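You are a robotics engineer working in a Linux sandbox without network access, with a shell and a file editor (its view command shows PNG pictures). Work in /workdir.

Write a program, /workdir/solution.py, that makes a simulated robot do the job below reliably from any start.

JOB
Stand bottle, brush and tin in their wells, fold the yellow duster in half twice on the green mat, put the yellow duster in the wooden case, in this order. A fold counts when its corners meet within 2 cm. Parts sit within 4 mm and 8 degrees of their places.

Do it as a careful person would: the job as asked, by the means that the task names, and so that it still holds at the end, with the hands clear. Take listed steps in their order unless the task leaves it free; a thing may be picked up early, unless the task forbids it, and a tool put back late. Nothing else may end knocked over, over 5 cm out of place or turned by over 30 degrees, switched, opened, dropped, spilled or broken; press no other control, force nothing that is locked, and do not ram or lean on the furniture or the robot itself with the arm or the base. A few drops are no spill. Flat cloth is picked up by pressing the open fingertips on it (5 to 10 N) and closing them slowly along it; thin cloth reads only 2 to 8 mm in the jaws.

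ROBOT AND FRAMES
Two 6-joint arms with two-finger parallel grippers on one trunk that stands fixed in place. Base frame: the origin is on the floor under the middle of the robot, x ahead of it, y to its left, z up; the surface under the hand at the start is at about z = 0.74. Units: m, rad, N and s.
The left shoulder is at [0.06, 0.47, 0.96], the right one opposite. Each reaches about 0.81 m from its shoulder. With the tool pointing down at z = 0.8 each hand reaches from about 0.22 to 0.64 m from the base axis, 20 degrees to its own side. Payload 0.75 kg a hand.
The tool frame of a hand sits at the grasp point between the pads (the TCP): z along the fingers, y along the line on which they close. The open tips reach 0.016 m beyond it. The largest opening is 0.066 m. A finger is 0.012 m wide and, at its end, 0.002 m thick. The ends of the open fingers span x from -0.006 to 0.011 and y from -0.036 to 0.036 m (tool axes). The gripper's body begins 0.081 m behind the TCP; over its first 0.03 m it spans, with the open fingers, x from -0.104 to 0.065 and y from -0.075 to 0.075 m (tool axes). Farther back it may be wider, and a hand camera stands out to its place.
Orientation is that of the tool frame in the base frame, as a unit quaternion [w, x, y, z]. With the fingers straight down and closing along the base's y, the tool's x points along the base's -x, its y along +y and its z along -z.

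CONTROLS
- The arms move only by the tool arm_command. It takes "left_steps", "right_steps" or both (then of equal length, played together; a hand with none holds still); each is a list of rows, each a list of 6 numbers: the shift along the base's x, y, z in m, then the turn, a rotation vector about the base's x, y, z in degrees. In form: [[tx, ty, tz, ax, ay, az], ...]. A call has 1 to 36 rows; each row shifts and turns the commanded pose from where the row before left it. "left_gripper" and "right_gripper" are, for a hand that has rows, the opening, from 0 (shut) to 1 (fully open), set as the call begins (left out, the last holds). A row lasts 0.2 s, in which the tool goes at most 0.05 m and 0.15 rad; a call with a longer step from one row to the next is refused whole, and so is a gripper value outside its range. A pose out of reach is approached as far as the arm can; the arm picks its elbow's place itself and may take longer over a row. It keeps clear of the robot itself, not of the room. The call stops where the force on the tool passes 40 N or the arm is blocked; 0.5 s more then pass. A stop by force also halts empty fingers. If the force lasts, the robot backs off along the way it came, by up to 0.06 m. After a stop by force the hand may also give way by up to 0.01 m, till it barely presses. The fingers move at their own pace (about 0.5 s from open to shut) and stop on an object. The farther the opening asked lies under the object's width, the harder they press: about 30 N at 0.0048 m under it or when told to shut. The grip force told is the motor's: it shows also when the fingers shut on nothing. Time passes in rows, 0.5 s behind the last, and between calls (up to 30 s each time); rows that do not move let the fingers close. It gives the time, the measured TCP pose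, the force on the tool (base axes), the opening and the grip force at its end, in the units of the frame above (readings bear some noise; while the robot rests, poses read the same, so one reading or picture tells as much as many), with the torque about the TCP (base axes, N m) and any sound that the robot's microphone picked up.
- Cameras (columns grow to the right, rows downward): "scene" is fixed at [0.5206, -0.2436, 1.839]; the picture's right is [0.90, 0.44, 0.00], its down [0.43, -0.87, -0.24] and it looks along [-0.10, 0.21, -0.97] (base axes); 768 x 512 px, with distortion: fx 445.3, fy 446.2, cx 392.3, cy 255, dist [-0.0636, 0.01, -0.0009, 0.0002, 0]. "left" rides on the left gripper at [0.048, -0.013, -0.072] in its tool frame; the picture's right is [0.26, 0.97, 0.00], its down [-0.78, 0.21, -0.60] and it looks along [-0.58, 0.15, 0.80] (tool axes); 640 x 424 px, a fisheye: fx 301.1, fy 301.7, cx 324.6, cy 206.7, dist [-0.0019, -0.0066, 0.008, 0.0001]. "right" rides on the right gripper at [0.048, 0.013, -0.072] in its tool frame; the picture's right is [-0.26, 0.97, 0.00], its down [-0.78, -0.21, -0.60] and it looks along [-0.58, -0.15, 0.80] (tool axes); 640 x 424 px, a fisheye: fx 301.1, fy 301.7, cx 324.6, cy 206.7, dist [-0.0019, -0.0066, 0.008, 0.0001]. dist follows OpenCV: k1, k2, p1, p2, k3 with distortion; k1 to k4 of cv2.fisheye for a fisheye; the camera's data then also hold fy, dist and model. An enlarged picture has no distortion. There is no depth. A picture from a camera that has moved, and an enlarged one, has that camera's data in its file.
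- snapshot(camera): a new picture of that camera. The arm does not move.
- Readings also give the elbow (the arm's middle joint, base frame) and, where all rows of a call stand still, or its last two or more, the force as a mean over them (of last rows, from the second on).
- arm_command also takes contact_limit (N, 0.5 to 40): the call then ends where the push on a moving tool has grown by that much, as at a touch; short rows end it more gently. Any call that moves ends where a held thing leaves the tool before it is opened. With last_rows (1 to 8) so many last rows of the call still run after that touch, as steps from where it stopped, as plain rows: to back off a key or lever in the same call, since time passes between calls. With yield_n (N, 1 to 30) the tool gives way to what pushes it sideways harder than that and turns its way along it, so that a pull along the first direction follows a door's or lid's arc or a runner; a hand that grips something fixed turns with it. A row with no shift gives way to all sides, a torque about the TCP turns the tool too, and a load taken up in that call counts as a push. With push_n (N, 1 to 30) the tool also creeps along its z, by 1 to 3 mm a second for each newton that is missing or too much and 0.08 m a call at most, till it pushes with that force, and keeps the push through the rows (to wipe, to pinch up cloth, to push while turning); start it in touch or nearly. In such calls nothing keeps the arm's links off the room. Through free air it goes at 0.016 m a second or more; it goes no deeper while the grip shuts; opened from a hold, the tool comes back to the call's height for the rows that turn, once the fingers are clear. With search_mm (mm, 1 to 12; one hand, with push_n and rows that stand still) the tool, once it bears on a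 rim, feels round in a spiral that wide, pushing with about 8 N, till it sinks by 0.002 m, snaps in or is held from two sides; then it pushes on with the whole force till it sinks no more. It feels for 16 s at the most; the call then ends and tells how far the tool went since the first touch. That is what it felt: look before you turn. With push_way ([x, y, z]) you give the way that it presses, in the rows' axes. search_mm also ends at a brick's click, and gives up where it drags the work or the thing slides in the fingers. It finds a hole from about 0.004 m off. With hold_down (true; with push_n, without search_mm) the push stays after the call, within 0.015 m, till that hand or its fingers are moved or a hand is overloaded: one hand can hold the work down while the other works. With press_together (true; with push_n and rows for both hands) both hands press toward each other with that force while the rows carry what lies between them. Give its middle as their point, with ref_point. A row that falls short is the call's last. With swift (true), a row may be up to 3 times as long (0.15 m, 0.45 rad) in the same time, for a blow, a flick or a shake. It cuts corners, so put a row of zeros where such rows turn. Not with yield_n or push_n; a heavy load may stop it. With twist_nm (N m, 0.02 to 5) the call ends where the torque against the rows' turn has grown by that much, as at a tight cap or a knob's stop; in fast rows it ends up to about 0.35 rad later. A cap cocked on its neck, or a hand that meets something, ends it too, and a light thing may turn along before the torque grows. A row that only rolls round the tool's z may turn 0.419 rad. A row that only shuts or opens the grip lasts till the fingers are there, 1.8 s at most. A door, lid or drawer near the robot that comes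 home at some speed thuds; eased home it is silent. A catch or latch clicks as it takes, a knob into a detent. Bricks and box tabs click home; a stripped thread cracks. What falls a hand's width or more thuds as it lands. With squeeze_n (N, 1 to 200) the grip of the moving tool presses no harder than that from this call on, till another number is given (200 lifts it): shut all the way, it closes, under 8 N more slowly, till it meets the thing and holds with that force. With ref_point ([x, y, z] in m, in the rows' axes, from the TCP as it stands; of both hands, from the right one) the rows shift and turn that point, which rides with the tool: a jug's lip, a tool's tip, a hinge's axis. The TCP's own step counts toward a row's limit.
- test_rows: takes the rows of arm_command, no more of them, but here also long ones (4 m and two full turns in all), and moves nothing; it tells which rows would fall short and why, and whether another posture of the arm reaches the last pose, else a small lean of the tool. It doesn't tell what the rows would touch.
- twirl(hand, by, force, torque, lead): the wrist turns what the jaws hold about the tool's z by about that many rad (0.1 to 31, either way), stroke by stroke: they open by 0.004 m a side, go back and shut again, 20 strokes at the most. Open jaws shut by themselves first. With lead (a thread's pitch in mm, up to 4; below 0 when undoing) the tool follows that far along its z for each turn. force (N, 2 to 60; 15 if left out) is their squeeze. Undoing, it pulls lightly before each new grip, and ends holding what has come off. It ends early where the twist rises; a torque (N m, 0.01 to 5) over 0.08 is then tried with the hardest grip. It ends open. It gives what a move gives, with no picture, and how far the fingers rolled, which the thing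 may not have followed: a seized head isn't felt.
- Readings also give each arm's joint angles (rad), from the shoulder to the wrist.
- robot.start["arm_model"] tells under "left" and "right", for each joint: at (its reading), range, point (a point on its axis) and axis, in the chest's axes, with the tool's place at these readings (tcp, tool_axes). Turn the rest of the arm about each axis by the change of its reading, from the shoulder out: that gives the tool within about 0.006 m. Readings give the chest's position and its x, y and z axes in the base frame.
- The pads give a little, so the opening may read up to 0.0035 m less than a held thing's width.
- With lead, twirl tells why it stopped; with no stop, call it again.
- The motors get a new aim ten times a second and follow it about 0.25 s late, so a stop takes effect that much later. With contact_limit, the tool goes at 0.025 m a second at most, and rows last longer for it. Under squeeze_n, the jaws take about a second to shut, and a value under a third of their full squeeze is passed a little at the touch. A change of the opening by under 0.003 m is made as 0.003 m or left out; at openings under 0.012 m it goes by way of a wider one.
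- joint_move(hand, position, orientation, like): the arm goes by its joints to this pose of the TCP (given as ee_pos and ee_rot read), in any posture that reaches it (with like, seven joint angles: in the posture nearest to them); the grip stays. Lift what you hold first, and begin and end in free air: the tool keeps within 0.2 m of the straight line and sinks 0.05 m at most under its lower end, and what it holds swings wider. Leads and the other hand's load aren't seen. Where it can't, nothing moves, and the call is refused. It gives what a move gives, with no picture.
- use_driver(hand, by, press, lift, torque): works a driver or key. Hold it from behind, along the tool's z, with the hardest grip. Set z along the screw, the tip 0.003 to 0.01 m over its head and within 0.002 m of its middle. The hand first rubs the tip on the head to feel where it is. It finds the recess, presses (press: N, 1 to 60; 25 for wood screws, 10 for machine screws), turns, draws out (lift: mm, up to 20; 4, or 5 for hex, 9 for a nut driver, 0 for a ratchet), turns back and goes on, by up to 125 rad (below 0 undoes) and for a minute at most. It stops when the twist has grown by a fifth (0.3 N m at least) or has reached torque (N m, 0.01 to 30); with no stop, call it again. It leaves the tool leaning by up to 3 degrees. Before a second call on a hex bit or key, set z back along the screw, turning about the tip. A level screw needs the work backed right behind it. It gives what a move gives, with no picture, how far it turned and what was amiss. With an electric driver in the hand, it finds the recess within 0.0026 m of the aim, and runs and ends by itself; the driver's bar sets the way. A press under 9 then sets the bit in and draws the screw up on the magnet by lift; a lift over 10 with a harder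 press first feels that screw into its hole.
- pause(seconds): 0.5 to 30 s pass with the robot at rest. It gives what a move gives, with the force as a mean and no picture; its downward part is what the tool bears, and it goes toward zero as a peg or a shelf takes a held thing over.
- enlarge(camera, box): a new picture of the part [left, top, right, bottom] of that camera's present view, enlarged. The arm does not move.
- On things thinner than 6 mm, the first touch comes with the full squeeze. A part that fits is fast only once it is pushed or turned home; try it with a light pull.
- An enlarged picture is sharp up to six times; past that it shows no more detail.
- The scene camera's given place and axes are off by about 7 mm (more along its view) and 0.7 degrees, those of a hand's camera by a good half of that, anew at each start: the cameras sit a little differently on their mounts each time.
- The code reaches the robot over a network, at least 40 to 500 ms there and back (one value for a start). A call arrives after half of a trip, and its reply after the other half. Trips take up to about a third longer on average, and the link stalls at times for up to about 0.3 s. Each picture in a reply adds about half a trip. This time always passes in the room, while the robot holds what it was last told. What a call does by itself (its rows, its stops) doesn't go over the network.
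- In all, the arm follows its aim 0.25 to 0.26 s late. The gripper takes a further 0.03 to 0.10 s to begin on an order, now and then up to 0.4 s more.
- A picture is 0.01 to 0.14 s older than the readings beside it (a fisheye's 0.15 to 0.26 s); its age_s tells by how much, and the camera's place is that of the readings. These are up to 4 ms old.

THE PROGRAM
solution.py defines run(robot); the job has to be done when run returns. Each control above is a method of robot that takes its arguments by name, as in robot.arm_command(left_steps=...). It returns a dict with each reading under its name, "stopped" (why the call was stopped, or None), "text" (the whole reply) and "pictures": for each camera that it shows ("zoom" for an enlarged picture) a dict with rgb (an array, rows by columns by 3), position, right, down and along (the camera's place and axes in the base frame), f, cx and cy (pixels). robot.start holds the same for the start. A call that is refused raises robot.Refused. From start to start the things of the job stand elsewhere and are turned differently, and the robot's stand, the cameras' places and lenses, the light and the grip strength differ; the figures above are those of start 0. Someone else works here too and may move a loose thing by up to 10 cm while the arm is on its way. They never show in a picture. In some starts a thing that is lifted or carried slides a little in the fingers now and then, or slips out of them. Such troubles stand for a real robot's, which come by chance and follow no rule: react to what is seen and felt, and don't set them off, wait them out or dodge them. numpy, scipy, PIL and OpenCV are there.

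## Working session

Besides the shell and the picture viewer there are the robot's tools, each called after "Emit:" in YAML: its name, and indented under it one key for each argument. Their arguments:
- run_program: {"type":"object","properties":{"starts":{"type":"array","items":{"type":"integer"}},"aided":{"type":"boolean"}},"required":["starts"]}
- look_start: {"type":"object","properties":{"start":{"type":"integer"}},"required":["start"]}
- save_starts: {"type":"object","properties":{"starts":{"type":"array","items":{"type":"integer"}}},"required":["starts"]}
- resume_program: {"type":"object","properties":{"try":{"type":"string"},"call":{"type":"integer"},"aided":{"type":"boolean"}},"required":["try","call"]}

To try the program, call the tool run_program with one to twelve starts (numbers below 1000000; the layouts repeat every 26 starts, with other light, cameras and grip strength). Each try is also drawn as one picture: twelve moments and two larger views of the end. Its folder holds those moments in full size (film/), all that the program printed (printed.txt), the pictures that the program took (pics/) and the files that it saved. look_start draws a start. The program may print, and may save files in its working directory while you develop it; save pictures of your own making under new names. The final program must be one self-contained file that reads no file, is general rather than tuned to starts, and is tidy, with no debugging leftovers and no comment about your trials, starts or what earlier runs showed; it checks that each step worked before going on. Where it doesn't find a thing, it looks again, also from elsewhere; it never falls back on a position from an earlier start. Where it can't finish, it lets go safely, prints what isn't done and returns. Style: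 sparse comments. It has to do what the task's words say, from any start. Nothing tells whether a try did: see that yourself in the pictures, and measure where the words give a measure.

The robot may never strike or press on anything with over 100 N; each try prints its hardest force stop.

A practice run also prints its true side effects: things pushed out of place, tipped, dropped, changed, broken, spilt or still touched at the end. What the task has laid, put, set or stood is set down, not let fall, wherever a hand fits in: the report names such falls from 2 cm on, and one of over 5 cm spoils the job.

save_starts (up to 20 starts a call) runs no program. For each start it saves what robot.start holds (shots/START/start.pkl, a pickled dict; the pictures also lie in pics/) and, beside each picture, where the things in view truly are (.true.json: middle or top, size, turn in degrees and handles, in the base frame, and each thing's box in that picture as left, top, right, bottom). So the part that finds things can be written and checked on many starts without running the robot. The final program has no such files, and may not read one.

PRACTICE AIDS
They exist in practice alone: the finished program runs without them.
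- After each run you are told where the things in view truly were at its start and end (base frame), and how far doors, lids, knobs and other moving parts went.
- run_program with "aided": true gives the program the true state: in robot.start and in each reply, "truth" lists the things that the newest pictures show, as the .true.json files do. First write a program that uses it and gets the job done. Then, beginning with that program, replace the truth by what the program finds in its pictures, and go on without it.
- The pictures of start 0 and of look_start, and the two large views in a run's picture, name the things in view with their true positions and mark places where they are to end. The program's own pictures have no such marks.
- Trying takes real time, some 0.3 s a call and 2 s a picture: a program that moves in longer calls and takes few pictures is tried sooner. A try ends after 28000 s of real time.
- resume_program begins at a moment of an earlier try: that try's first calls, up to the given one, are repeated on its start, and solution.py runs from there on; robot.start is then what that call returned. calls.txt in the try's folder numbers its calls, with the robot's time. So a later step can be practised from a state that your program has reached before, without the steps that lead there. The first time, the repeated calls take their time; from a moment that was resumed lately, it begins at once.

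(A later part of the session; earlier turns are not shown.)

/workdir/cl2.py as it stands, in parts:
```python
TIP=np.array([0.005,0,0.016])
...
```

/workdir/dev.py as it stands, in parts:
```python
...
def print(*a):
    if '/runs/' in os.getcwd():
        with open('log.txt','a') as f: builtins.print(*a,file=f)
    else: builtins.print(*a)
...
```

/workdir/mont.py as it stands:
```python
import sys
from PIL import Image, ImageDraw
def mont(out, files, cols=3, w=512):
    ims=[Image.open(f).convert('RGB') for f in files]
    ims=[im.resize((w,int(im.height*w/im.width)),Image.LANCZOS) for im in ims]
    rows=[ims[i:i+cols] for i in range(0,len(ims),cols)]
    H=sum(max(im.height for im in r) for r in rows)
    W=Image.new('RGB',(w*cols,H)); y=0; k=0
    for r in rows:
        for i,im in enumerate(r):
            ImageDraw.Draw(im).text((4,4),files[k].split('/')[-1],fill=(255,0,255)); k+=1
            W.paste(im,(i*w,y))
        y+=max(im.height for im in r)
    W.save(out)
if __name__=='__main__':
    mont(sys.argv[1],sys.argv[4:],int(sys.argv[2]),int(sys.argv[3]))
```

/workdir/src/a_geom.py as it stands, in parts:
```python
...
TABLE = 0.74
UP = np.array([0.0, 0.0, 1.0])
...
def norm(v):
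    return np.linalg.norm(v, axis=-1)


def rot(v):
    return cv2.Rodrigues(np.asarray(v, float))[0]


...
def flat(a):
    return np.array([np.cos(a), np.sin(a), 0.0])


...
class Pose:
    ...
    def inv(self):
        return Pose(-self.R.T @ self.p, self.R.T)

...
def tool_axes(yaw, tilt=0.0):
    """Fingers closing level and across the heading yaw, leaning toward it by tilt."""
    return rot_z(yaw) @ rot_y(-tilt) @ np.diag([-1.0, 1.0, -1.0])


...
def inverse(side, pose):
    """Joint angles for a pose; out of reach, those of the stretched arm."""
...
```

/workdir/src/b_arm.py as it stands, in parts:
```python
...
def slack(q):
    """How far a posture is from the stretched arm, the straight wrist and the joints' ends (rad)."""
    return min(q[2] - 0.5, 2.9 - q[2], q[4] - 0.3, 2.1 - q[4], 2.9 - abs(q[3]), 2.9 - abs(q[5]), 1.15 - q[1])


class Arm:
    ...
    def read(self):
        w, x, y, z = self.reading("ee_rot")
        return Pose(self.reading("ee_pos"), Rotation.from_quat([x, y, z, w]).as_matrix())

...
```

Emit:
run_program:
  starts: [2,8,10,3,13,22,28,34,36,29,39,48]
  aided: true

```text
start 2: the program ran to its end; ended at 106 s after 56 calls; force stops 0; side effects: none; picture: runs/019_start2/film.png
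truly, at the start (base frame, m): fluid bottle middle [0.62, 0.411, 0.782], turned -1.0 degrees; record brush middle [0.516, 0.405, 0.759], turned -2.0 degrees; putty tin middle [0.314, 0.382, 0.757], turned -145.0 degrees; yellow duster middle [0.555, -0.097, 0.74], its own corners [[0.384, 0.004, 0.741], [0.474, -0.271, 0.741], [0.717, -0.196, 0.741], [0.627, 0.078, 0.743]], 100% lying open; green mat top [0.435, 0.07, 0.74], turned 90.0 degrees; wooden case top [0.496, 0.21, 0.745], turned -90.0 degrees
truly, at the end (base frame, m): fluid bottle middle [0.62, 0.411, 0.782], turned -1.0 degrees; record brush middle [0.516, 0.405, 0.759], turned -2.0 degrees; putty tin middle [0.314, 0.382, 0.757], turned -145.0 degrees; yellow duster middle [0.374, -0.053, 0.756], its own corners [[0.31, 0.01, 0.751], [0.331, 0.025, 0.741], [0.311, 0.02, 0.754], [0.408, -0.07, 0.741]], 17% lying open; green mat top [0.435, 0.07, 0.74], turned 90.0 degrees; wooden case top [0.496, 0.21, 0.745], turned -90.0 degrees; switch spacer middle [0.475, -0.568, 0.807], turned -90.0 degrees; switch spacer middle [0.475, -0.568, 0.783], turned -90.0 degrees; green wafer middle [0.475, -0.6, 0.795], turned -90.0 degrees; switch spacer middle [0.475, -0.632, 0.807], turned -90.0 degrees; selector base middle [0.475, -0.6, 0.8], turned -90.0 degrees; scrap tray middle [0.49, -0.4, 0.752], turned -90.0 degrees; new wafer middle [0.45, -0.795, 0.765], turned -90.0 degrees; burnt wafer middle [0.61, -0.61, 0.743], turned -98.0 degrees; scale plate middle [0.545, -0.795, 0.764], turned -90.0 degrees; wooden case middle [0.525, 0.21, 0.755], turned -90.0 degrees

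start 8: the program ran to its end; ended at 100 s after 56 calls; force stops 0; side effects: none; picture: runs/019_start8/film.png
truly, at the start (base frame, m): fluid bottle middle [0.702, 0.256, 0.782], turned 22.0 degrees; record brush middle [0.578, 0.409, 0.759], turned -168.0 degrees; putty tin middle [0.467, 0.426, 0.757], turned 88.0 degrees; yellow duster middle [0.501, -0.119, 0.74], its own corners [[0.337, -0.006, 0.741], [0.408, -0.287, 0.741], [0.655, -0.23, 0.741], [0.584, 0.051, 0.743]], 100% lying open; green mat top [0.435, 0.07, 0.74], turned 90.0 degrees; wooden case top [0.496, 0.21, 0.745], turned -90.0 degrees; wooden case middle [0.525, 0.21, 0.755], turned -90.0 degrees
truly, at the end (base frame, m): fluid bottle middle [0.702, 0.256, 0.782], turned 22.0 degrees; record brush middle [0.578, 0.409, 0.759], turned -168.0 degrees; putty tin middle [0.467, 0.426, 0.757], turned 88.0 degrees; yellow duster middle [0.369, -0.064, 0.759], its own corners [[0.312, 0.003, 0.763], [0.346, 0.002, 0.745], [0.32, 0.011, 0.741], [0.475, -0.111, 0.741]], 23% lying open; green mat top [0.435, 0.07, 0.74], turned 90.0 degrees; wooden case top [0.496, 0.21, 0.745], turned -90.0 degrees; switch spacer middle [0.475, -0.568, 0.807], turned -90.0 degrees; switch spacer middle [0.475, -0.568, 0.783], turned -90.0 degrees; green wafer middle [0.475, -0.6, 0.795], turned -90.0 degrees; switch spacer middle [0.475, -0.632, 0.807], turned -90.0 degrees; selector base middle [0.475, -0.6, 0.8], turned -90.0 degrees; scrap tray middle [0.49, -0.4, 0.752], turned -90.0 degrees; new wafer middle [0.45, -0.795, 0.765], turned -90.0 degrees; burnt wafer middle [0.61, -0.61, 0.743], turned -98.0 degrees; wooden case middle [0.525, 0.21, 0.755], turned -90.0 degrees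; scale plate middle [0.545, -0.795, 0.764], turned -90.0 degrees

start 10: the program ran to its end; ended at 107 s after 56 calls; force stops 0; side effects: none; picture: runs/019_start10/film.png
truly, at the start (base frame, m): fluid bottle middle [0.644, 0.43, 0.782], turned 54.0 degrees; record brush middle [0.479, 0.422, 0.759], turned 15.0 degrees; putty tin middle [0.575, 0.385, 0.757], turned -39.0 degrees; yellow duster middle [0.55, -0.104, 0.74], its own corners [[0.44, 0.063, 0.741], [0.401, -0.224, 0.741], [0.651, -0.264, 0.741], [0.691, 0.022, 0.743]], 100% lying open; green mat top [0.435, 0.07, 0.74], turned 90.0 degrees; wooden case top [0.496, 0.21, 0.745], turned -90.0 degrees; wooden case middle [0.525, 0.21, 0.755], turned -90.0 degrees
truly, at the end (base frame, m): fluid bottle middle [0.644, 0.43, 0.782], turned 54.0 degrees; record brush middle [0.479, 0.422, 0.759], turned 15.0 degrees; putty tin middle [0.575, 0.385, 0.757], turned -39.0 degrees; yellow duster middle [0.385, -0.101, 0.752], its own corners [[0.329, -0.008, 0.741], [0.289, -0.005, 0.743], [0.427, -0.095, 0.741], [0.428, -0.054, 0.741]], 30% lying open; green mat top [0.435, 0.07, 0.74], turned 90.0 degrees; wooden case top [0.496, 0.21, 0.745], turned -90.0 degrees; switch spacer middle [0.475, -0.568, 0.807], turned -90.0 degrees; switch spacer middle [0.475, -0.568, 0.783], turned -90.0 degrees; green wafer middle [0.475, -0.6, 0.795], turned -90.0 degrees; switch spacer middle [0.475, -0.632, 0.807], turned -90.0 degrees; selector base middle [0.475, -0.6, 0.8], turned -90.0 degrees; scrap tray middle [0.49, -0.4, 0.752], turned -90.0 degrees; new wafer middle [0.45, -0.795, 0.765], turned -90.0 degrees; burnt wafer middle [0.61, -0.61, 0.743], turned -98.0 degrees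; wooden case middle [0.525, 0.21, 0.755], turned -90.0 degrees; scale plate middle [0.545, -0.795, 0.764], turned -90.0 degrees

start 3: the program ran to its end; ended at 106 s after 56 calls; force stops 0; side effects: none; picture: runs/019_start3/film.png
truly, at the start (base frame, m): fluid bottle middle [0.598, 0.371, 0.782], turned 158.0 degrees; record brush middle [0.685, 0.352, 0.759], turned 141.0 degrees; putty tin middle [0.308, 0.308, 0.757], turned 151.0 degrees; yellow duster middle [0.498, -0.175, 0.74], its own corners [[0.372, -0.02, 0.741], [0.362, -0.309, 0.741], [0.615, -0.323, 0.741], [0.625, -0.035, 0.743]], 100% lying open; green mat top [0.435, 0.02, 0.74], turned 90.0 degrees; wooden case top [0.496, 0.16, 0.745], turned -90.0 degrees
truly, at the end (base frame, m): fluid bottle middle [0.598, 0.371, 0.782], turned 158.0 degrees; record brush middle [0.685, 0.352, 0.759], turned 141.0 degrees; putty tin middle [0.308, 0.308, 0.757], turned 151.0 degrees; yellow duster middle [0.387, -0.084, 0.752], its own corners [[0.318, -0.096, 0.742], [0.303, -0.016, 0.753], [0.353, -0.089, 0.743], [0.324, -0.086, 0.741]], 27% lying open; green mat top [0.435, 0.02, 0.74], turned 90.0 degrees; wooden case top [0.496, 0.16, 0.745], turned -90.0 degrees; switch spacer middle [0.475, -0.618, 0.807], turned -90.0 degrees; switch spacer middle [0.475, -0.618, 0.783], turned -90.0 degrees; green wafer middle [0.475, -0.65, 0.795], turned -90.0 degrees; switch spacer middle [0.475, -0.682, 0.807], turned -90.0 degrees; scrap tray middle [0.49, -0.45, 0.752], turned -90.0 degrees; selector base middle [0.475, -0.65, 0.8], turned -90.0 degrees; burnt wafer middle [0.61, -0.66, 0.743], turned -98.0 degrees; new wafer middle [0.45, -0.845, 0.765], turned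 -90.0 degrees

start 13: the program ran to its end; ended at 137 s after 57 calls; force stops 0; side effects: none; picture: runs/019_start13/film.png
truly, at the start (base frame, m): fluid bottle middle [0.661, 0.303, 0.782], turned -94.0 degrees; record brush middle [0.467, 0.367, 0.759], turned -27.0 degrees; putty tin middle [0.346, 0.286, 0.757], turned -169.0 degrees; yellow duster middle [0.499, -0.167, 0.74], its own corners [[0.367, -0.018, 0.741], [0.369, -0.307, 0.741], [0.622, -0.31, 0.741], [0.62, -0.021, 0.743]], 100% lying open; green mat top [0.435, 0.02, 0.74], turned 90.0 degrees; wooden case top [0.496, 0.16, 0.745], turned -90.0 degrees; wooden case middle [0.525, 0.16, 0.755], turned -90.0 degrees
truly, at the end (base frame, m): fluid bottle middle [0.661, 0.303, 0.782], turned -94.0 degrees; record brush middle [0.467, 0.367, 0.759], turned -27.0 degrees; putty tin middle [0.346, 0.286, 0.757], turned -169.0 degrees; yellow duster middle [0.37, -0.047, 0.749], its own corners [[0.306, 0.011, 0.753], [0.309, 0.008, 0.741], [0.304, 0.017, 0.753], [0.321, 0.009, 0.75]], 26% lying open; green mat top [0.435, 0.02, 0.74], turned 90.0 degrees; wooden case top [0.496, 0.16, 0.745], turned -90.0 degrees; switch spacer middle [0.475, -0.618, 0.807], turned -90.0 degrees; switch spacer middle [0.475, -0.618, 0.783], turned -90.0 degrees; green wafer middle [0.475, -0.65, 0.795], turned -90.0 degrees; switch spacer middle [0.475, -0.682, 0.807], turned -90.0 degrees; scrap tray middle [0.49, -0.45, 0.752], turned -90.0 degrees; selector base middle [0.475, -0.65, 0.8], turned -90.0 degrees; burnt wafer middle [0.61, -0.66, 0.743], turned -98.0 degrees; new wafer middle [0.45, -0.845, 0.765], turned -90.0 degrees

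start 22: the program ran to its end; ended at 112 s after 57 calls; force stops 1, the hardest at 40 N; side effects: none; picture: runs/019_start22/film.png
truly, at the start (base frame, m): fluid bottle middle [0.701, 0.239, 0.782], turned -169.0 degrees; record brush middle [0.372, 0.361, 0.759], turned 133.0 degrees; putty tin middle [0.455, 0.34, 0.757], turned 44.0 degrees; yellow duster middle [0.549, -0.145, 0.74], its own corners [[0.435, 0.018, 0.741], [0.403, -0.27, 0.741], [0.655, -0.303, 0.741], [0.686, -0.015, 0.743]], 100% lying open; green mat top [0.435, 0.02, 0.74], turned 90.0 degrees; wooden case top [0.496, 0.16, 0.745], turned -90.0 degrees; wooden case middle [0.525, 0.16, 0.755], turned -90.0 degrees
truly, at the end (base frame, m): fluid bottle middle [0.701, 0.239, 0.782], turned -169.0 degrees; record brush middle [0.372, 0.361, 0.759], turned 133.0 degrees; putty tin middle [0.455, 0.34, 0.757], turned 44.0 degrees; yellow duster middle [0.375, 0.033, 0.743], its own corners [[0.319, 0.179, 0.741], [0.349, 0.034, 0.741], [0.396, 0.085, 0.741], [0.318, 0.002, 0.741]], 29% lying open; green mat top [0.435, 0.02, 0.74], turned 90.0 degrees; wooden case top [0.401, 0.107, 0.75], turned -67.0 degrees; switch spacer middle [0.475, -0.618, 0.807], turned -90.0 degrees; switch spacer middle [0.475, -0.618, 0.783], turned -90.0 degrees; green wafer middle [0.475, -0.65, 0.795], turned -90.0 degrees; switch spacer middle [0.475, -0.682, 0.807], turned -90.0 degrees; scrap tray middle [0.49, -0.45, 0.752], turned -90.0 degrees; selector base middle [0.475, -0.65, 0.8], turned -90.0 degrees; burnt wafer middle [0.61, -0.66, 0.743], turned -98.0 degrees; new wafer middle [0.45, -0.845, 0.765], turned -90.0 degrees

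start 28: the program ran to its end; ended at 94 s after 56 calls; force stops 1, the hardest at 40 N; side effects: none; picture: runs/019_start28/film.png
truly, at the start (base frame, m): fluid bottle middle [0.62, 0.411, 0.782], turned -1.0 degrees; record brush middle [0.516, 0.405, 0.759], turned -2.0 degrees; putty tin middle [0.314, 0.382, 0.757], turned -145.0 degrees; yellow duster middle [0.555, -0.097, 0.74], its own corners [[0.384, 0.004, 0.741], [0.474, -0.27, 0.741], [0.717, -0.196, 0.741], [0.627, 0.078, 0.743]], 100% lying open; green mat top [0.435, 0.07, 0.74], turned 90.0 degrees; wooden case top [0.496, 0.21, 0.745], turned -90.0 degrees; wooden case middle [0.525, 0.21, 0.755], turned -90.0 degrees
truly, at the end (base frame, m): fluid bottle middle [0.62, 0.411, 0.782], turned -1.0 degrees; record brush middle [0.516, 0.405, 0.759], turned -2.0 degrees; putty tin middle [0.314, 0.382, 0.757], turned -145.0 degrees; yellow duster middle [0.413, -0.044, 0.748], its own corners [[0.406, -0.081, 0.741], [0.303, 0.042, 0.748], [0.297, -0.031, 0.744], [0.445, -0.178, 0.741]], 38% lying open; green mat top [0.435, 0.07, 0.74], turned 90.0 degrees; wooden case top [0.496, 0.21, 0.745], turned -90.0 degrees; switch spacer middle [0.475, -0.568, 0.807], turned -90.0 degrees; switch spacer middle [0.475, -0.568, 0.783], turned -90.0 degrees; green wafer middle [0.475, -0.6, 0.795], turned -90.0 degrees; switch spacer middle [0.475, -0.632, 0.807], turned -90.0 degrees; selector base middle [0.475, -0.6, 0.8], turned -90.0 degrees; scrap tray middle [0.49, -0.4, 0.752], turned -90.0 degrees; new wafer middle [0.45, -0.795, 0.765], turned -90.0 degrees; burnt wafer middle [0.61, -0.61, 0.743], turned -98.0 degrees; scale plate middle [0.545, -0.795, 0.764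], turned -90.0 degrees; wooden case middle [0.525, 0.21, 0.755], turned -90.0 degrees

start 34: the program ran to its end; ended at 118 s after 72 calls; force stops 3, the hardest at 51 N; side effects: none; picture: runs/019_start34/film.png
truly, at the start (base frame, m): fluid bottle middle [0.702, 0.256, 0.782], turned 22.0 degrees; record brush middle [0.578, 0.409, 0.759], turned -168.0 degrees; putty tin middle [0.467, 0.426, 0.757], turned 88.0 degrees; yellow duster middle [0.501, -0.119, 0.74], its own corners [[0.337, -0.006, 0.741], [0.408, -0.287, 0.741], [0.655, -0.23, 0.741], [0.584, 0.051, 0.743]], 100% lying open; green mat top [0.435, 0.07, 0.74], turned 90.0 degrees; wooden case top [0.496, 0.21, 0.745], turned -90.0 degrees; wooden case middle [0.525, 0.21, 0.755], turned -90.0 degrees
truly, at the end (base frame, m): fluid bottle middle [0.702, 0.256, 0.782], turned 22.0 degrees; record brush middle [0.578, 0.409, 0.759], turned -168.0 degrees; putty tin middle [0.467, 0.426, 0.757], turned 88.0 degrees; yellow duster middle [0.353, -0.007, 0.754], its own corners [[0.296, 0.135, 0.747], [0.314, -0.007, 0.744], [0.366, -0.087, 0.741], [0.304, -0.012, 0.753]], 29% lying open; green mat top [0.435, 0.07, 0.74], turned 90.0 degrees; wooden case top [0.496, 0.21, 0.745], turned -90.0 degrees; switch spacer middle [0.475, -0.568, 0.807], turned -90.0 degrees; switch spacer middle [0.475, -0.632, 0.807], turned -90.0 degrees; green wafer middle [0.475, -0.6, 0.795], turned -90.0 degrees; switch spacer middle [0.475, -0.568, 0.783], turned -90.0 degrees; selector base middle [0.475, -0.6, 0.8], turned -90.0 degrees; scrap tray middle [0.49, -0.4, 0.752], turned -90.0 degrees

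start 36: the program ran to its end; ended at 115 s after 56 calls; force stops 0; side effects: none; picture: runs/019_start36/film.png
truly, at the start (base frame, m): fluid bottle middle [0.644, 0.43, 0.782], turned 54.0 degrees; record brush middle [0.479, 0.422, 0.759], turned 15.0 degrees; putty tin middle [0.575, 0.385, 0.757], turned -39.0 degrees; yellow duster middle [0.55, -0.104, 0.74], its own corners [[0.44, 0.063, 0.741], [0.401, -0.224, 0.741], [0.651, -0.264, 0.741], [0.691, 0.022, 0.743]], 100% lying open; green mat top [0.435, 0.07, 0.74], turned 90.0 degrees; wooden case top [0.496, 0.21, 0.745], turned -90.0 degrees; wooden case middle [0.525, 0.21, 0.755], turned -90.0 degrees
truly, at the end (base frame, m): fluid bottle middle [0.644, 0.43, 0.782], turned 54.0 degrees; record brush middle [0.479, 0.422, 0.759], turned 15.0 degrees; putty tin middle [0.575, 0.385, 0.757], turned -39.0 degrees; yellow duster middle [0.389, -0.079, 0.753], its own corners [[0.443, -0.135, 0.746], [0.323, 0.03, 0.755], [0.313, 0.004, 0.76], [0.403, -0.138, 0.741]], 32% lying open; green mat top [0.435, 0.07, 0.74], turned 90.0 degrees; wooden case top [0.496, 0.21, 0.745], turned -90.0 degrees; switch spacer middle [0.475, -0.568, 0.807], turned -90.0 degrees; switch spacer middle [0.475, -0.568, 0.783], turned -90.0 degrees; green wafer middle [0.475, -0.6, 0.795], turned -90.0 degrees; switch spacer middle [0.475, -0.632, 0.807], turned -90.0 degrees; selector base middle [0.475, -0.6, 0.8], turned -90.0 degrees; scrap tray middle [0.49, -0.4, 0.752], turned -90.0 degrees; new wafer middle [0.45, -0.795, 0.765], turned -90.0 degrees; burnt wafer middle [0.61, -0.61, 0.743], turned -98.0 degrees; wooden case middle [0.525, 0.21, 0.755], turned -90.0 degrees;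 scale plate middle [0.545, -0.795, 0.764], turned -90.0 degrees

start 29: the program ran to its end; ended at 99 s after 56 calls; force stops 0; side effects: none; picture: runs/019_start29/film.png
truly, at the start (base frame, m): fluid bottle middle [0.598, 0.371, 0.782], turned 158.0 degrees; record brush middle [0.685, 0.352, 0.759], turned 141.0 degrees; putty tin middle [0.308, 0.308, 0.757], turned 151.0 degrees; yellow duster middle [0.498, -0.175, 0.74], its own corners [[0.372, -0.02, 0.741], [0.362, -0.309, 0.741], [0.615, -0.323, 0.741], [0.625, -0.035, 0.743]], 100% lying open; green mat top [0.435, 0.02, 0.74], turned 90.0 degrees; wooden case top [0.496, 0.16, 0.745], turned -90.0 degrees
truly, at the end (base frame, m): fluid bottle middle [0.598, 0.371, 0.782], turned 158.0 degrees; record brush middle [0.685, 0.352, 0.759], turned 141.0 degrees; putty tin middle [0.308, 0.308, 0.757], turned 151.0 degrees; yellow duster middle [0.399, -0.086, 0.754], its own corners [[0.365, -0.023, 0.741], [0.318, -0.006, 0.741], [0.423, -0.054, 0.744], [0.328, -0.049, 0.741]], 26% lying open; green mat top [0.435, 0.02, 0.74], turned 90.0 degrees; wooden case top [0.496, 0.16, 0.745], turned -90.0 degrees; switch spacer middle [0.475, -0.618, 0.807], turned -90.0 degrees; switch spacer middle [0.475, -0.618, 0.783], turned -90.0 degrees; green wafer middle [0.475, -0.65, 0.795], turned -90.0 degrees; switch spacer middle [0.475, -0.682, 0.807], turned -90.0 degrees; scrap tray middle [0.49, -0.45, 0.752], turned -90.0 degrees; selector base middle [0.475, -0.65, 0.8], turned -90.0 degrees; burnt wafer middle [0.61, -0.66, 0.743], turned -98.0 degrees; new wafer middle [0.45, -0.845, 0.765], turned -90.0 degrees

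start 39: the program ran to its end; ended at 106 s after 57 calls; force stops 0; side effects: none; picture: runs/019_start39/film.png
truly, at the start (base frame, m): fluid bottle middle [0.661, 0.303, 0.782], turned -94.0 degrees; record brush middle [0.467, 0.367, 0.759], turned -27.0 degrees; putty tin middle [0.346, 0.286, 0.757], turned -169.0 degrees; yellow duster middle [0.499, -0.167, 0.74], its own corners [[0.367, -0.018, 0.741], [0.369, -0.307, 0.741], [0.622, -0.31, 0.741], [0.62, -0.021, 0.743]], 100% lying open; green mat top [0.435, 0.02, 0.74], turned 90.0 degrees; wooden case top [0.496, 0.16, 0.745], turned -90.0 degrees; wooden case middle [0.525, 0.16, 0.755], turned -90.0 degrees
truly, at the end (base frame, m): fluid bottle middle [0.661, 0.303, 0.782], turned -94.0 degrees; record brush middle [0.467, 0.367, 0.759], turned -27.0 degrees; putty tin middle [0.346, 0.286, 0.757], turned -169.0 degrees; yellow duster middle [0.392, -0.113, 0.749], its own corners [[0.368, -0.083, 0.741], [0.461, -0.091, 0.743], [0.312, 0.016, 0.746], [0.362, -0.074, 0.741]], 34% lying open; green mat top [0.435, 0.02, 0.74], turned 90.0 degrees; wooden case top [0.496, 0.16, 0.745], turned -90.0 degrees; switch spacer middle [0.475, -0.618, 0.807], turned -90.0 degrees; switch spacer middle [0.475, -0.618, 0.783], turned -90.0 degrees; green wafer middle [0.475, -0.65, 0.795], turned -90.0 degrees; switch spacer middle [0.475, -0.682, 0.807], turned -90.0 degrees; scrap tray middle [0.49, -0.45, 0.752], turned -90.0 degrees; selector base middle [0.475, -0.65, 0.8], turned -90.0 degrees; burnt wafer middle [0.61, -0.66, 0.743], turned -98.0 degrees; new wafer middle [0.45, -0.845, 0.765], turned -90.0 degrees

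start 48: the program ran to its end; ended at 111 s after 57 calls; force stops 0; side effects: none; picture: runs/019_start48/film.png
truly, at the start (base frame, m): fluid bottle middle [0.701, 0.239, 0.782], turned -169.0 degrees; record brush middle [0.372, 0.361, 0.759], turned 133.0 degrees; putty tin middle [0.455, 0.34, 0.757], turned 44.0 degrees; yellow duster middle [0.549, -0.145, 0.74], its own corners [[0.435, 0.018, 0.741], [0.403, -0.27, 0.741], [0.655, -0.303, 0.741], [0.686, -0.015, 0.743]], 100% lying open; green mat top [0.435, 0.02, 0.74], turned 90.0 degrees; wooden case top [0.496, 0.16, 0.745], turned -90.0 degrees; wooden case middle [0.525, 0.16, 0.755], turned -90.0 degrees
truly, at the end (base frame, m): fluid bottle middle [0.701, 0.239, 0.782], turned -169.0 degrees; record brush middle [0.372, 0.361, 0.759], turned 133.0 degrees; putty tin middle [0.455, 0.34, 0.757], turned 44.0 degrees; yellow duster middle [0.424, -0.063, 0.754], its own corners [[0.384, -0.011, 0.741], [0.312, 0.014, 0.746], [0.42, -0.184, 0.741], [0.372, -0.054, 0.741]], 33% lying open; green mat top [0.435, 0.02, 0.74], turned 90.0 degrees; wooden case top [0.496, 0.16, 0.745], turned -90.0 degrees; switch spacer middle [0.475, -0.618, 0.807], turned -90.0 degrees; switch spacer middle [0.475, -0.618, 0.783], turned -90.0 degrees; green wafer middle [0.475, -0.65, 0.795], turned -90.0 degrees; scrap tray middle [0.49, -0.45, 0.752], turned -90.0 degrees; switch spacer middle [0.475, -0.682, 0.807], turned -90.0 degrees; selector base middle [0.475, -0.65, 0.8], turned -90.0 degrees; burnt wafer middle [0.61, -0.66, 0.743], turned -98.0 degrees; new wafer middle [0.45, -0.845, 0.765], turned -90.0 degrees
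```

```bash
cd /workdir; cat > lg.py <<'E'
import sys,re
run=sys.argv[1]; full=set(sys.argv[2].split(',')) if len(sys.argv)>2 else set()
import glob,os
for d in sorted(glob.glob(f'runs/{run}_start*'),key=lambda d:os.path.getmtime(d+'/log.txt')):
    out=[]
    for l in open(d+'/log.txt'):
        l=l.strip()
        if ' top ' in l and l.split()[0] not in full: l=re.sub(r' w \[.*\]\] top 0\.',' z',l).replace(' open','')
        out.append(l[:150] if not l.startswith('STOP') else l[:75])
    print(d.split('start')[1],'|'.join(out))
E
python3 lg.py 019; f=""; for s in 2 8 10 3 13 22 28 34 36 29 39 48; do f="$f $(ls runs/019_start$s/pics/*zoom.png | tail -2 | head -1)"; done; python3 mont.py v/a.png 6 260 $f
```

```text
8 variant 1|down z759 0.53 AD 15 BC 20 max 290|FOLD1 z759 0.53 AD 10 BC 27 max 290|w 0.0022|over z808 0.24 AD 8 BC 29 max 47|down z814 0.23 AD 8 BC 29 max 37|FOLD2 z812 0.25 AD 9 BC 28 max 47|w 0.0067|hang z988 0.12 AD 222 BC 27 max 222|CASE z79 0.23 AD 200 BC 28 max 200
3 variant 3|down z767 0.51 AD 12 BC 12 max 290|FOLD1 z756 0.53 AD 7 BC 14 max 282|w 0.0017|over z784 0.35 AD 11 BC 154 max 162|down z774 0.35 AD 12 BC 157 max 161|FOLD2 z773 0.36 AD 11 BC 163 max 163|w 0.0053|hang z946 0.26 AD 12 BC 151 max 234|CASE z784 0.27 AD 12 BC 89 max 89
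10 variant 2|down z756 0.51 AD 14 BC 7 max 291|FOLD1 z757 0.52 AD 12 BC 11 max 288|w 0.0019|over z786 0.28 AD 17 BC 66 max 78|down z784 0.28 AD 18 BC 53 max 75|FOLD2 z78 0.3 AD 18 BC 106 max 106|w 0.0019|hang z947 0.18 AD 200 BC 154 max 200|CASE z796 0.3 AD 109 BC 165 max 165
39 variant 4|down z757 0.53 AD 11 BC 15 max 289|FOLD1 z756 0.52 AD 10 BC 34 max 284|w 0.0021|hang w [0.0021, 0.0395] [[345, 61, 1067], [326, -3, 858], [315, 20, 812], [349, 55, 1050]] top 1.075 0.14 AD 18 BC 53 max 260|draped z921 0.21 AD 19 BC 80 max 173|out of reach left [ 0.363 -0.199  0.85 ]|down z781 0.26 AD 12 BC 84 max 84|FOLD2 z777 0.27 AD 20 BC 81 max 81|w 0.0021|hang z951 0.25 AD 14 BC 186 max 202|CASE z782 0.34 AD 11 BC 183 max 183
34 variant 1|out of reach right [0.571 0.01  0.842]|out of reach right [ 0.551 -0.053  0.785]|out of reach right [ 0.539 -0.086  0.76 ]|out of reach right [ 0.539 -0.086  0.747]|down z854 0.4 AD 159 BC 194 max 307|FOLD1 z784 0.41 AD 135 BC 194 max 315|STOP stopped in row 17 (right hand): the force on the tool passed its limit|w 0.0|out of reach right [0.332 0.064 0.77 ]|STOP stopped in row 7 (right hand): the force on the tool passed its limit |over z785 0.29 AD 147 BC 95 max 233|out of reach right [0.332 0.064 0.749]|down z785 0.29 AD 147 BC 95 max 233|out of reach right [0.332 0.064 0.81 ]|FOLD2 z785 0.29 AD 147 BC 95 max 233|w 0.0|hang z785 0.29 AD 147 BC 95 max 233|CASE z785 0.29 AD 147 BC 95 max 233
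22 variant 5|down z761 0.52 AD 21 BC 14 max 288|FOLD1 z758 0.52 AD 9 BC 14 max 288|w 0.0018|hang w [0.0018, 0.0396] [[307, 77, 1058], [297, 51, 797], [370, 40, 741], [451, 56, 926]] top 1.06 0.12 AD 196 BC 93 max 325|out of reach left [ 0.36  -0.13   0.865]|draped z897 0.3 AD 92 BC 84 max 198|down z783 0.25 AD 75 BC 60 max 95|FOLD2 z786 0.26 AD 72 BC 61 max 103|STOP stopped in row 2 (left hand): the force on the tool passed its limit a|w 0.0262|hang z789 0.24 AD 83 BC 66 max 83|CASE z752 0.29 AD 177 BC 69 max 177
36 variant 2|down z763 0.52 AD 12 BC 10 max 294|FOLD1 z763 0.53 AD 11 BC 12 max 288|w 0.0094|over z794 0.24 AD 42 BC 38 max 54|down z779 0.24 AD 42 BC 36 max 53|FOLD2 z779 0.27 AD 42 BC 54 max 99|w 0.0031|hang z982 0.11 AD 59 BC 17 max 214|CASE z778 0.32 AD 40 BC 28 max 204
29 variant 3|down z766 0.53 AD 13 BC 18 max 290|FOLD1 z756 0.53 AD 10 BC 13 max 290|w 0.0017|over z807 0.24 AD 22 BC 19 max 61|down z787 0.25 AD 22 BC 29 max 48|FOLD2 z779 0.26 AD 21 BC 62 max 69|w 0.0017|hang z959 0.24 AD 32 BC 119 max 234|CASE z796 0.26 AD 45 BC 115 max 115
28 variant 0|STOP stopped in row 5 (right hand): the held thing left the tool; the comma|down z805 0.54 AD 68 BC 25 max 294|FOLD1 z756 0.57 AD 33 BC 25 max 303|w 0.0024|over z786 0.23 AD 36 BC 14 max 41|down z782 0.23 AD 36 BC 14 max 36|FOLD2 z781 0.24 AD 36 BC 60 max 66|w 0.0062|hang z98 0.16 AD 109 BC 54 max 211|CASE z776 0.38 AD 105 BC 73 max 262
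48 variant 5|down z77 0.52 AD 11 BC 21 max 290|FOLD1 z756 0.52 AD 5 BC 11 max 290|w 0.0022|out of reach left [ 0.376 -0.091  0.91 ]|hang w [0.0022, 0.0398] [[308, 22, 1051], [335, 53, 771], [394, 30, 744], [356, 78, 925]] top 1.055 0.13 AD 146 BC 69 max 319|out of reach left [ 0.36  -0.13   0.865]|draped z897 0.17 AD 140 BC 87 max 214|out of reach left [ 0.434 -0.123  0.85 ]|down z782 0.2 AD 47 BC 90 max 90|FOLD2 z779 0.23 AD 45 BC 91 max 91|w 0.0022|hang z95 0.26 AD 46 BC 196 max 212|CASE z788 0.33 AD 45 BC 226 max 226
2 variant 0|down z759 0.52 AD 11 BC 19 max 290|FOLD1 z757 0.52 AD 9 BC 11 max 284|w 0.0019|over z792 0.22 AD 9 BC 12 max 43|down z791 0.22 AD 9 BC 11 max 23|FOLD2 z79 0.23 AD 10 BC 17 max 40|w 0.0034|hang z966 0.1 AD 157 BC 25 max 157|CASE z795 0.17 AD 127 BC 24 max 133
13 variant 4|down z757 0.54 AD 11 BC 14 max 290|FOLD1 z756 0.53 AD 9 BC 18 max 283|w 0.0023|hang w [0.0023, 0.0399] [[339, 56, 1075], [315, 15, 833], [318, 31, 817], [342, 52, 1055]] top 1.078 0.14 AD 21 BC 23 max 260|draped z915 0.21 AD 23 BC 33 max 169|down z78 0.26 AD 18 BC 33 max 33|FOLD2 z778 0.26 AD 13 BC 34 max 34|w 0.0025|hang z979 0.13 AD 11 BC 33 max 33|CASE z775 0.26 AD 15 BC 16 max 19
```

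View /workdir/v/a.png

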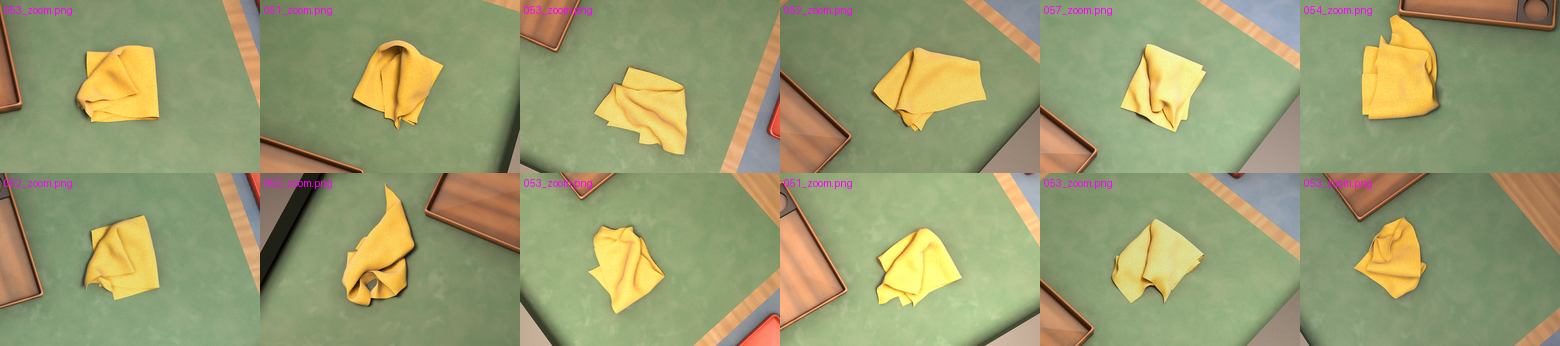

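```bash
cd /workdir; cat t19.py | head -40; cat base.py | head -30; python3 mont.py v/a.png 2 780 runs/018_start10/pics/078_zoom.png runs/018_start2/pics/000_scene.png
```

```text
exec(open('base.py').read()); exec(open('cl2.py').read())
BOX=[([-.04,-.075,-.15],[.04,.075,-.081]),([-.104,-.028,-.16],[0,.028,-.081]),([0,-.035,-.11],[.065,.035,-.065]),([-.017,-.055,-.081],[.035,.055,-.03]),([-.006,-.03,-.03],[.012,.03,.016])]
PTS=np.vstack([np.stack(np.meshgrid(*[np.linspace(a,b,9) for a,b in zip(*bx)]),-1).reshape(-1,3) for bx in BOX])
def clear(P,Q):
    d=[]
    for a,b in((P,Q),(Q,P)):
        p=(b.inv()@a)@PTS
        d+=[norm(np.maximum(np.maximum(np.array(lo)-p,p-np.array(hi)),0)).min() for lo,hi in BOX]
    return min(d)
if __name__=='__main__':
  for sep in (.105,.125):
    for dz in (0,.03):
        print('sep',sep,'dz',dz)
        for tl in (.2,.35,.5,.6,.7):
            print(tl,[round(clear(tip_pose(np.array([0,sep/2,0]),-np.pi/4,tl),tip_pose(np.array([0,-sep/2,dz]),np.pi/4,tr))*1e3) for tr in (.2,.35,.5,.6,.7)])
  print('lowest',[round((tip_pose(np.zeros(3),0,t)@PTS[:3*729])[:,2].min()*1e3) for t in (.2,.35,.5,.6,.7)])
for _f in sorted(__import__('glob').glob('src/[a-y]_*.py'))+['dev.py']: exec(open('/workdir/'+_f).read())
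np.set_printoptions(linewidth=200,suppress=True,precision=4)
def draw(pic,shape,pose,hidden=None,im=None,k=1):
    if im is None: im=cv2.resize(pic.rgb,None,fx=k,fy=k,interpolation=cv2.INTER_CUBIC)
    pts,uv,n,step=seen_edges(pic,shape,pose,hidden)
    if len(uv)==0: return im
    off=match_edges(cv2.GaussianBlur(pic.rgb.astype(np.float32),(0,0),.7),uv,n,step,2.5)
    for p,o in zip(uv,off): cv2.circle(im,tuple(np.round(((p+.5)*k-.5)*8).astype(int)),9,(0,255,255) if abs(o)<1 else (255,0,255),-1,cv2.LINE_AA,3)
    return im
def sheet(ims,cols,w,out='v/a.png'):
    ims=[cv2.resize(i,(w,int(i.shape[0]*w/i.shape[1])),interpolation=cv2.INTER_AREA) for i in ims]; rows=[]
    for i in range(0,len(ims),cols):
        r=ims[i:i+cols]; h=max(x.shape[0] for x in r); R=np.zeros((h,w*cols,3),np.uint8)
        for j,x in enumerate(r): R[:x.shape[0],j*w:(j+1)*w]=x
        rows.append(R)
    cv2.imwrite(out,np.vstack(rows)[...,::-1])
```

View /workdir/v/a.png

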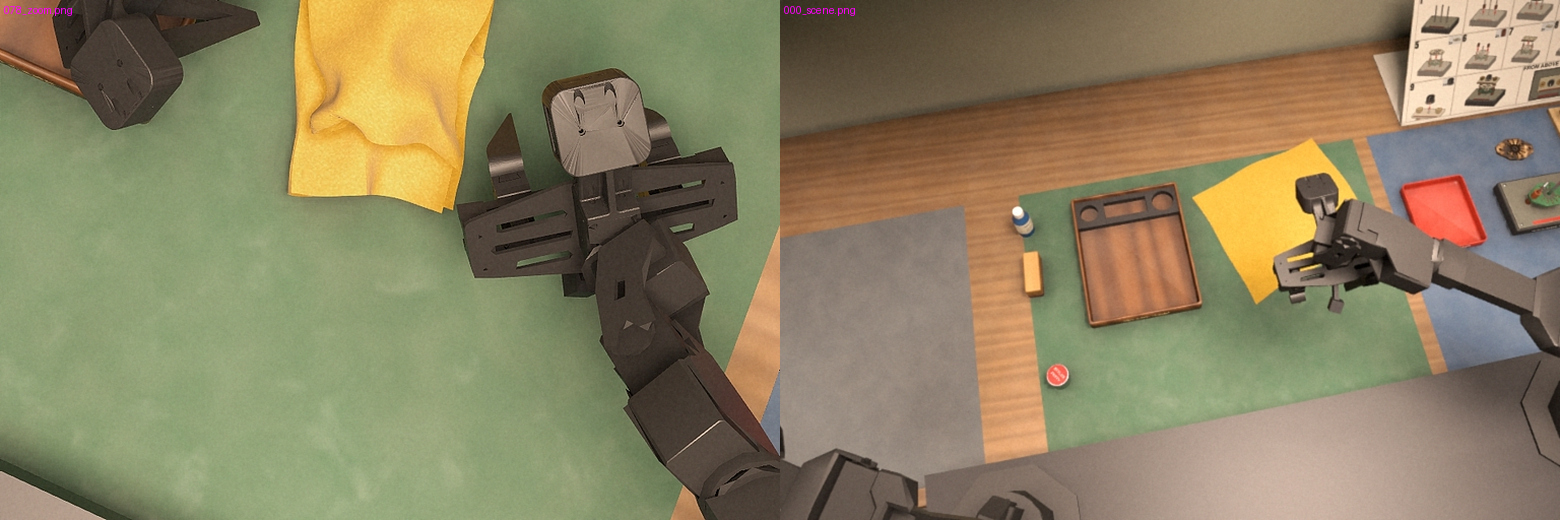

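```bash
cd /workdir; cat > t20.py <<'E'
exec(open('base.py').read()); exec(open('cl2.py').read())
from scipy.optimize import differential_evolution as de
BOX=[([-.04,-.075,-.15],[.04,.075,-.081]),([-.104,-.028,-.16],[0,.028,-.081]),([0,-.015,-.11],[.065,.025,-.065]),([-.017,-.05,-.081],[.035,.05,-.03]),([-.006,-.02,-.03],[.012,.02,.016]),([-.04,-.04,-.24],[.04,.04,-.15])]
LO,HI=np.array(BOX).transpose(1,0,2)
PTS=np.vstack([np.stack(np.meshgrid(*[np.linspace(a,b,5) for a,b in zip(*bx)]),-1).reshape(-1,3) for bx in BOX])
def clear(P,Q):
    d=[]
    for a,b in((P,Q),(Q,P)):
        p=((b.inv()@a)@PTS)[:,None]
        d.append(norm(np.maximum(np.maximum(LO-p,p-HI),0)).min())
    return min(d)
def lp(p,h,lx,ly):
    R=rot([-ly,lx,0])@tool_axes(h); return Pose(np.array(p)-R@TIP,R)
def parts(P,Q):
    s=[slack(inverse('left',P)),slack(inverse('right',Q))]; w=np.vstack([P@PTS[:375],Q@PTS[:375]])
    return clear(P,Q),min(s),w[:,2].min()-TABLE,np.maximum(w[:,0]-.18,w[:,2]-.83).min()
def score(P,Q):
    c,s,g,st=parts(P,Q); return -min(c,.05)+max(0,.15-s)*.3+2*max(0,.04-g)+2*max(0,.025-st)
def opt(tag,pl,pr,hl,hr,scoop=None,dh=.8):
    def mk(x):
        a,b=x[:3].copy(),x[3:].copy()
        if scoop=='L': a[1:]=-flat(a[0])[:2]*a[1]
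        if scoop=='R': b[1:]=-flat(b[0])[:2]*b[1]
        return a,b
    def f(x):
        a,b=mk(x); return score(lp(pl,*a),lp(pr,*b))+.004*(a[1:]@a[1:]+b[1:]@b[1:])+.004*((a[0]-hl)**2+(b[0]-hr)**2)
    d=[.2 if scoop==k else dh for k in 'LR']
    r=de(f,[(hl-d[0],hl+d[0]),(-.8,.8),(-.8,.8),(hr-d[1],hr+d[1]),(-.8,.8),(-.8,.8)],popsize=8,maxiter=40,seed=1,polish=False); a,b=mk(r.x)
    print(tag,'L',a.round(2),'R',b.round(2),np.round(parts(lp(pl,*a),lp(pr,*b)),3))
if __name__=='__main__':
  T=TABLE; q=np.pi/4
  for x in (.31,):
    opt('Lscoops',[x,-.04,T],[x+.1,-.04,T+.015],-q,q,'L')
    opt('Rscoops',[x,-.04,T+.015],[x+.1,-.04,T],-q,q,'R')
    for tag,y,z in (('low',-.03,.012),('hang',.05,.3),('drape',-.19,.12)): opt(tag,[x,y,T+z],[x+.1,y,T+z],-q,q)
  print('along x')
  u=flat(-.87); v=flat(.7); m=np.array([.37,-.03,T])
  opt('Lscoops',m+v*.05,m-v*.05+UP*.015,-.87-q,-.87+q,'L'); opt('Rscoops',m+v*.05+UP*.015,m-v*.05,-.87-q,-.87+q,'R')
  for tag,x,z in (('low',.32,.012),('hang',.26,.3),('drape',.49,.12)): opt(tag,[x,.0,T+z],[x,-.1,T+z],-q,q)
E
time python3 t20.py
```

```text
Lscoops L [-0.98 -0.19  0.28] R [ 0.53  0.42 -0.53] [0.029 0.15  0.04  0.025]
Rscoops L [-0.78 -0.01  0.02] R [0.78 0.   0.  ] [0.    0.15  0.081 0.051]
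low L [-1.19 -0.22  0.3 ] R [ 0.01  0.35 -0.51] [0.043 0.165 0.041 0.025]
hang L [-0.67 -0.53  0.42] R [ 0.72  0.11 -0.76] [0.051 0.287 0.312 0.236]
drape L [-0.91 -0.45  0.53] R [ 0.65  0.48 -0.06] [0.051 0.155 0.144 0.057]
along x
Lscoops L [-1.84  0.16  0.56] R [-0.12 -0.09 -0.75] [0.05  0.151 0.034 0.081]
Rscoops L [-1.45  0.33  0.56] R [-0.09 -0.5   0.04] [0.05  0.15  0.041 0.038]
low L [-0.77 -0.02  0.48] R [ 0.5   0.08 -0.5 ] [0.05  0.167 0.056 0.06 ]
hang L [-0.7   0.17  0.58] R [ 0.69 -0.18 -0.43] [0.053 0.715 0.333 0.243]
drape L [-0.68 -0.12  0.5 ] R [ 0.56  0.14 -0.51] [0.055 0.335 0.159 0.215]
real	0m6.805s
user	0m6.879s
sys	0m0.048s
```

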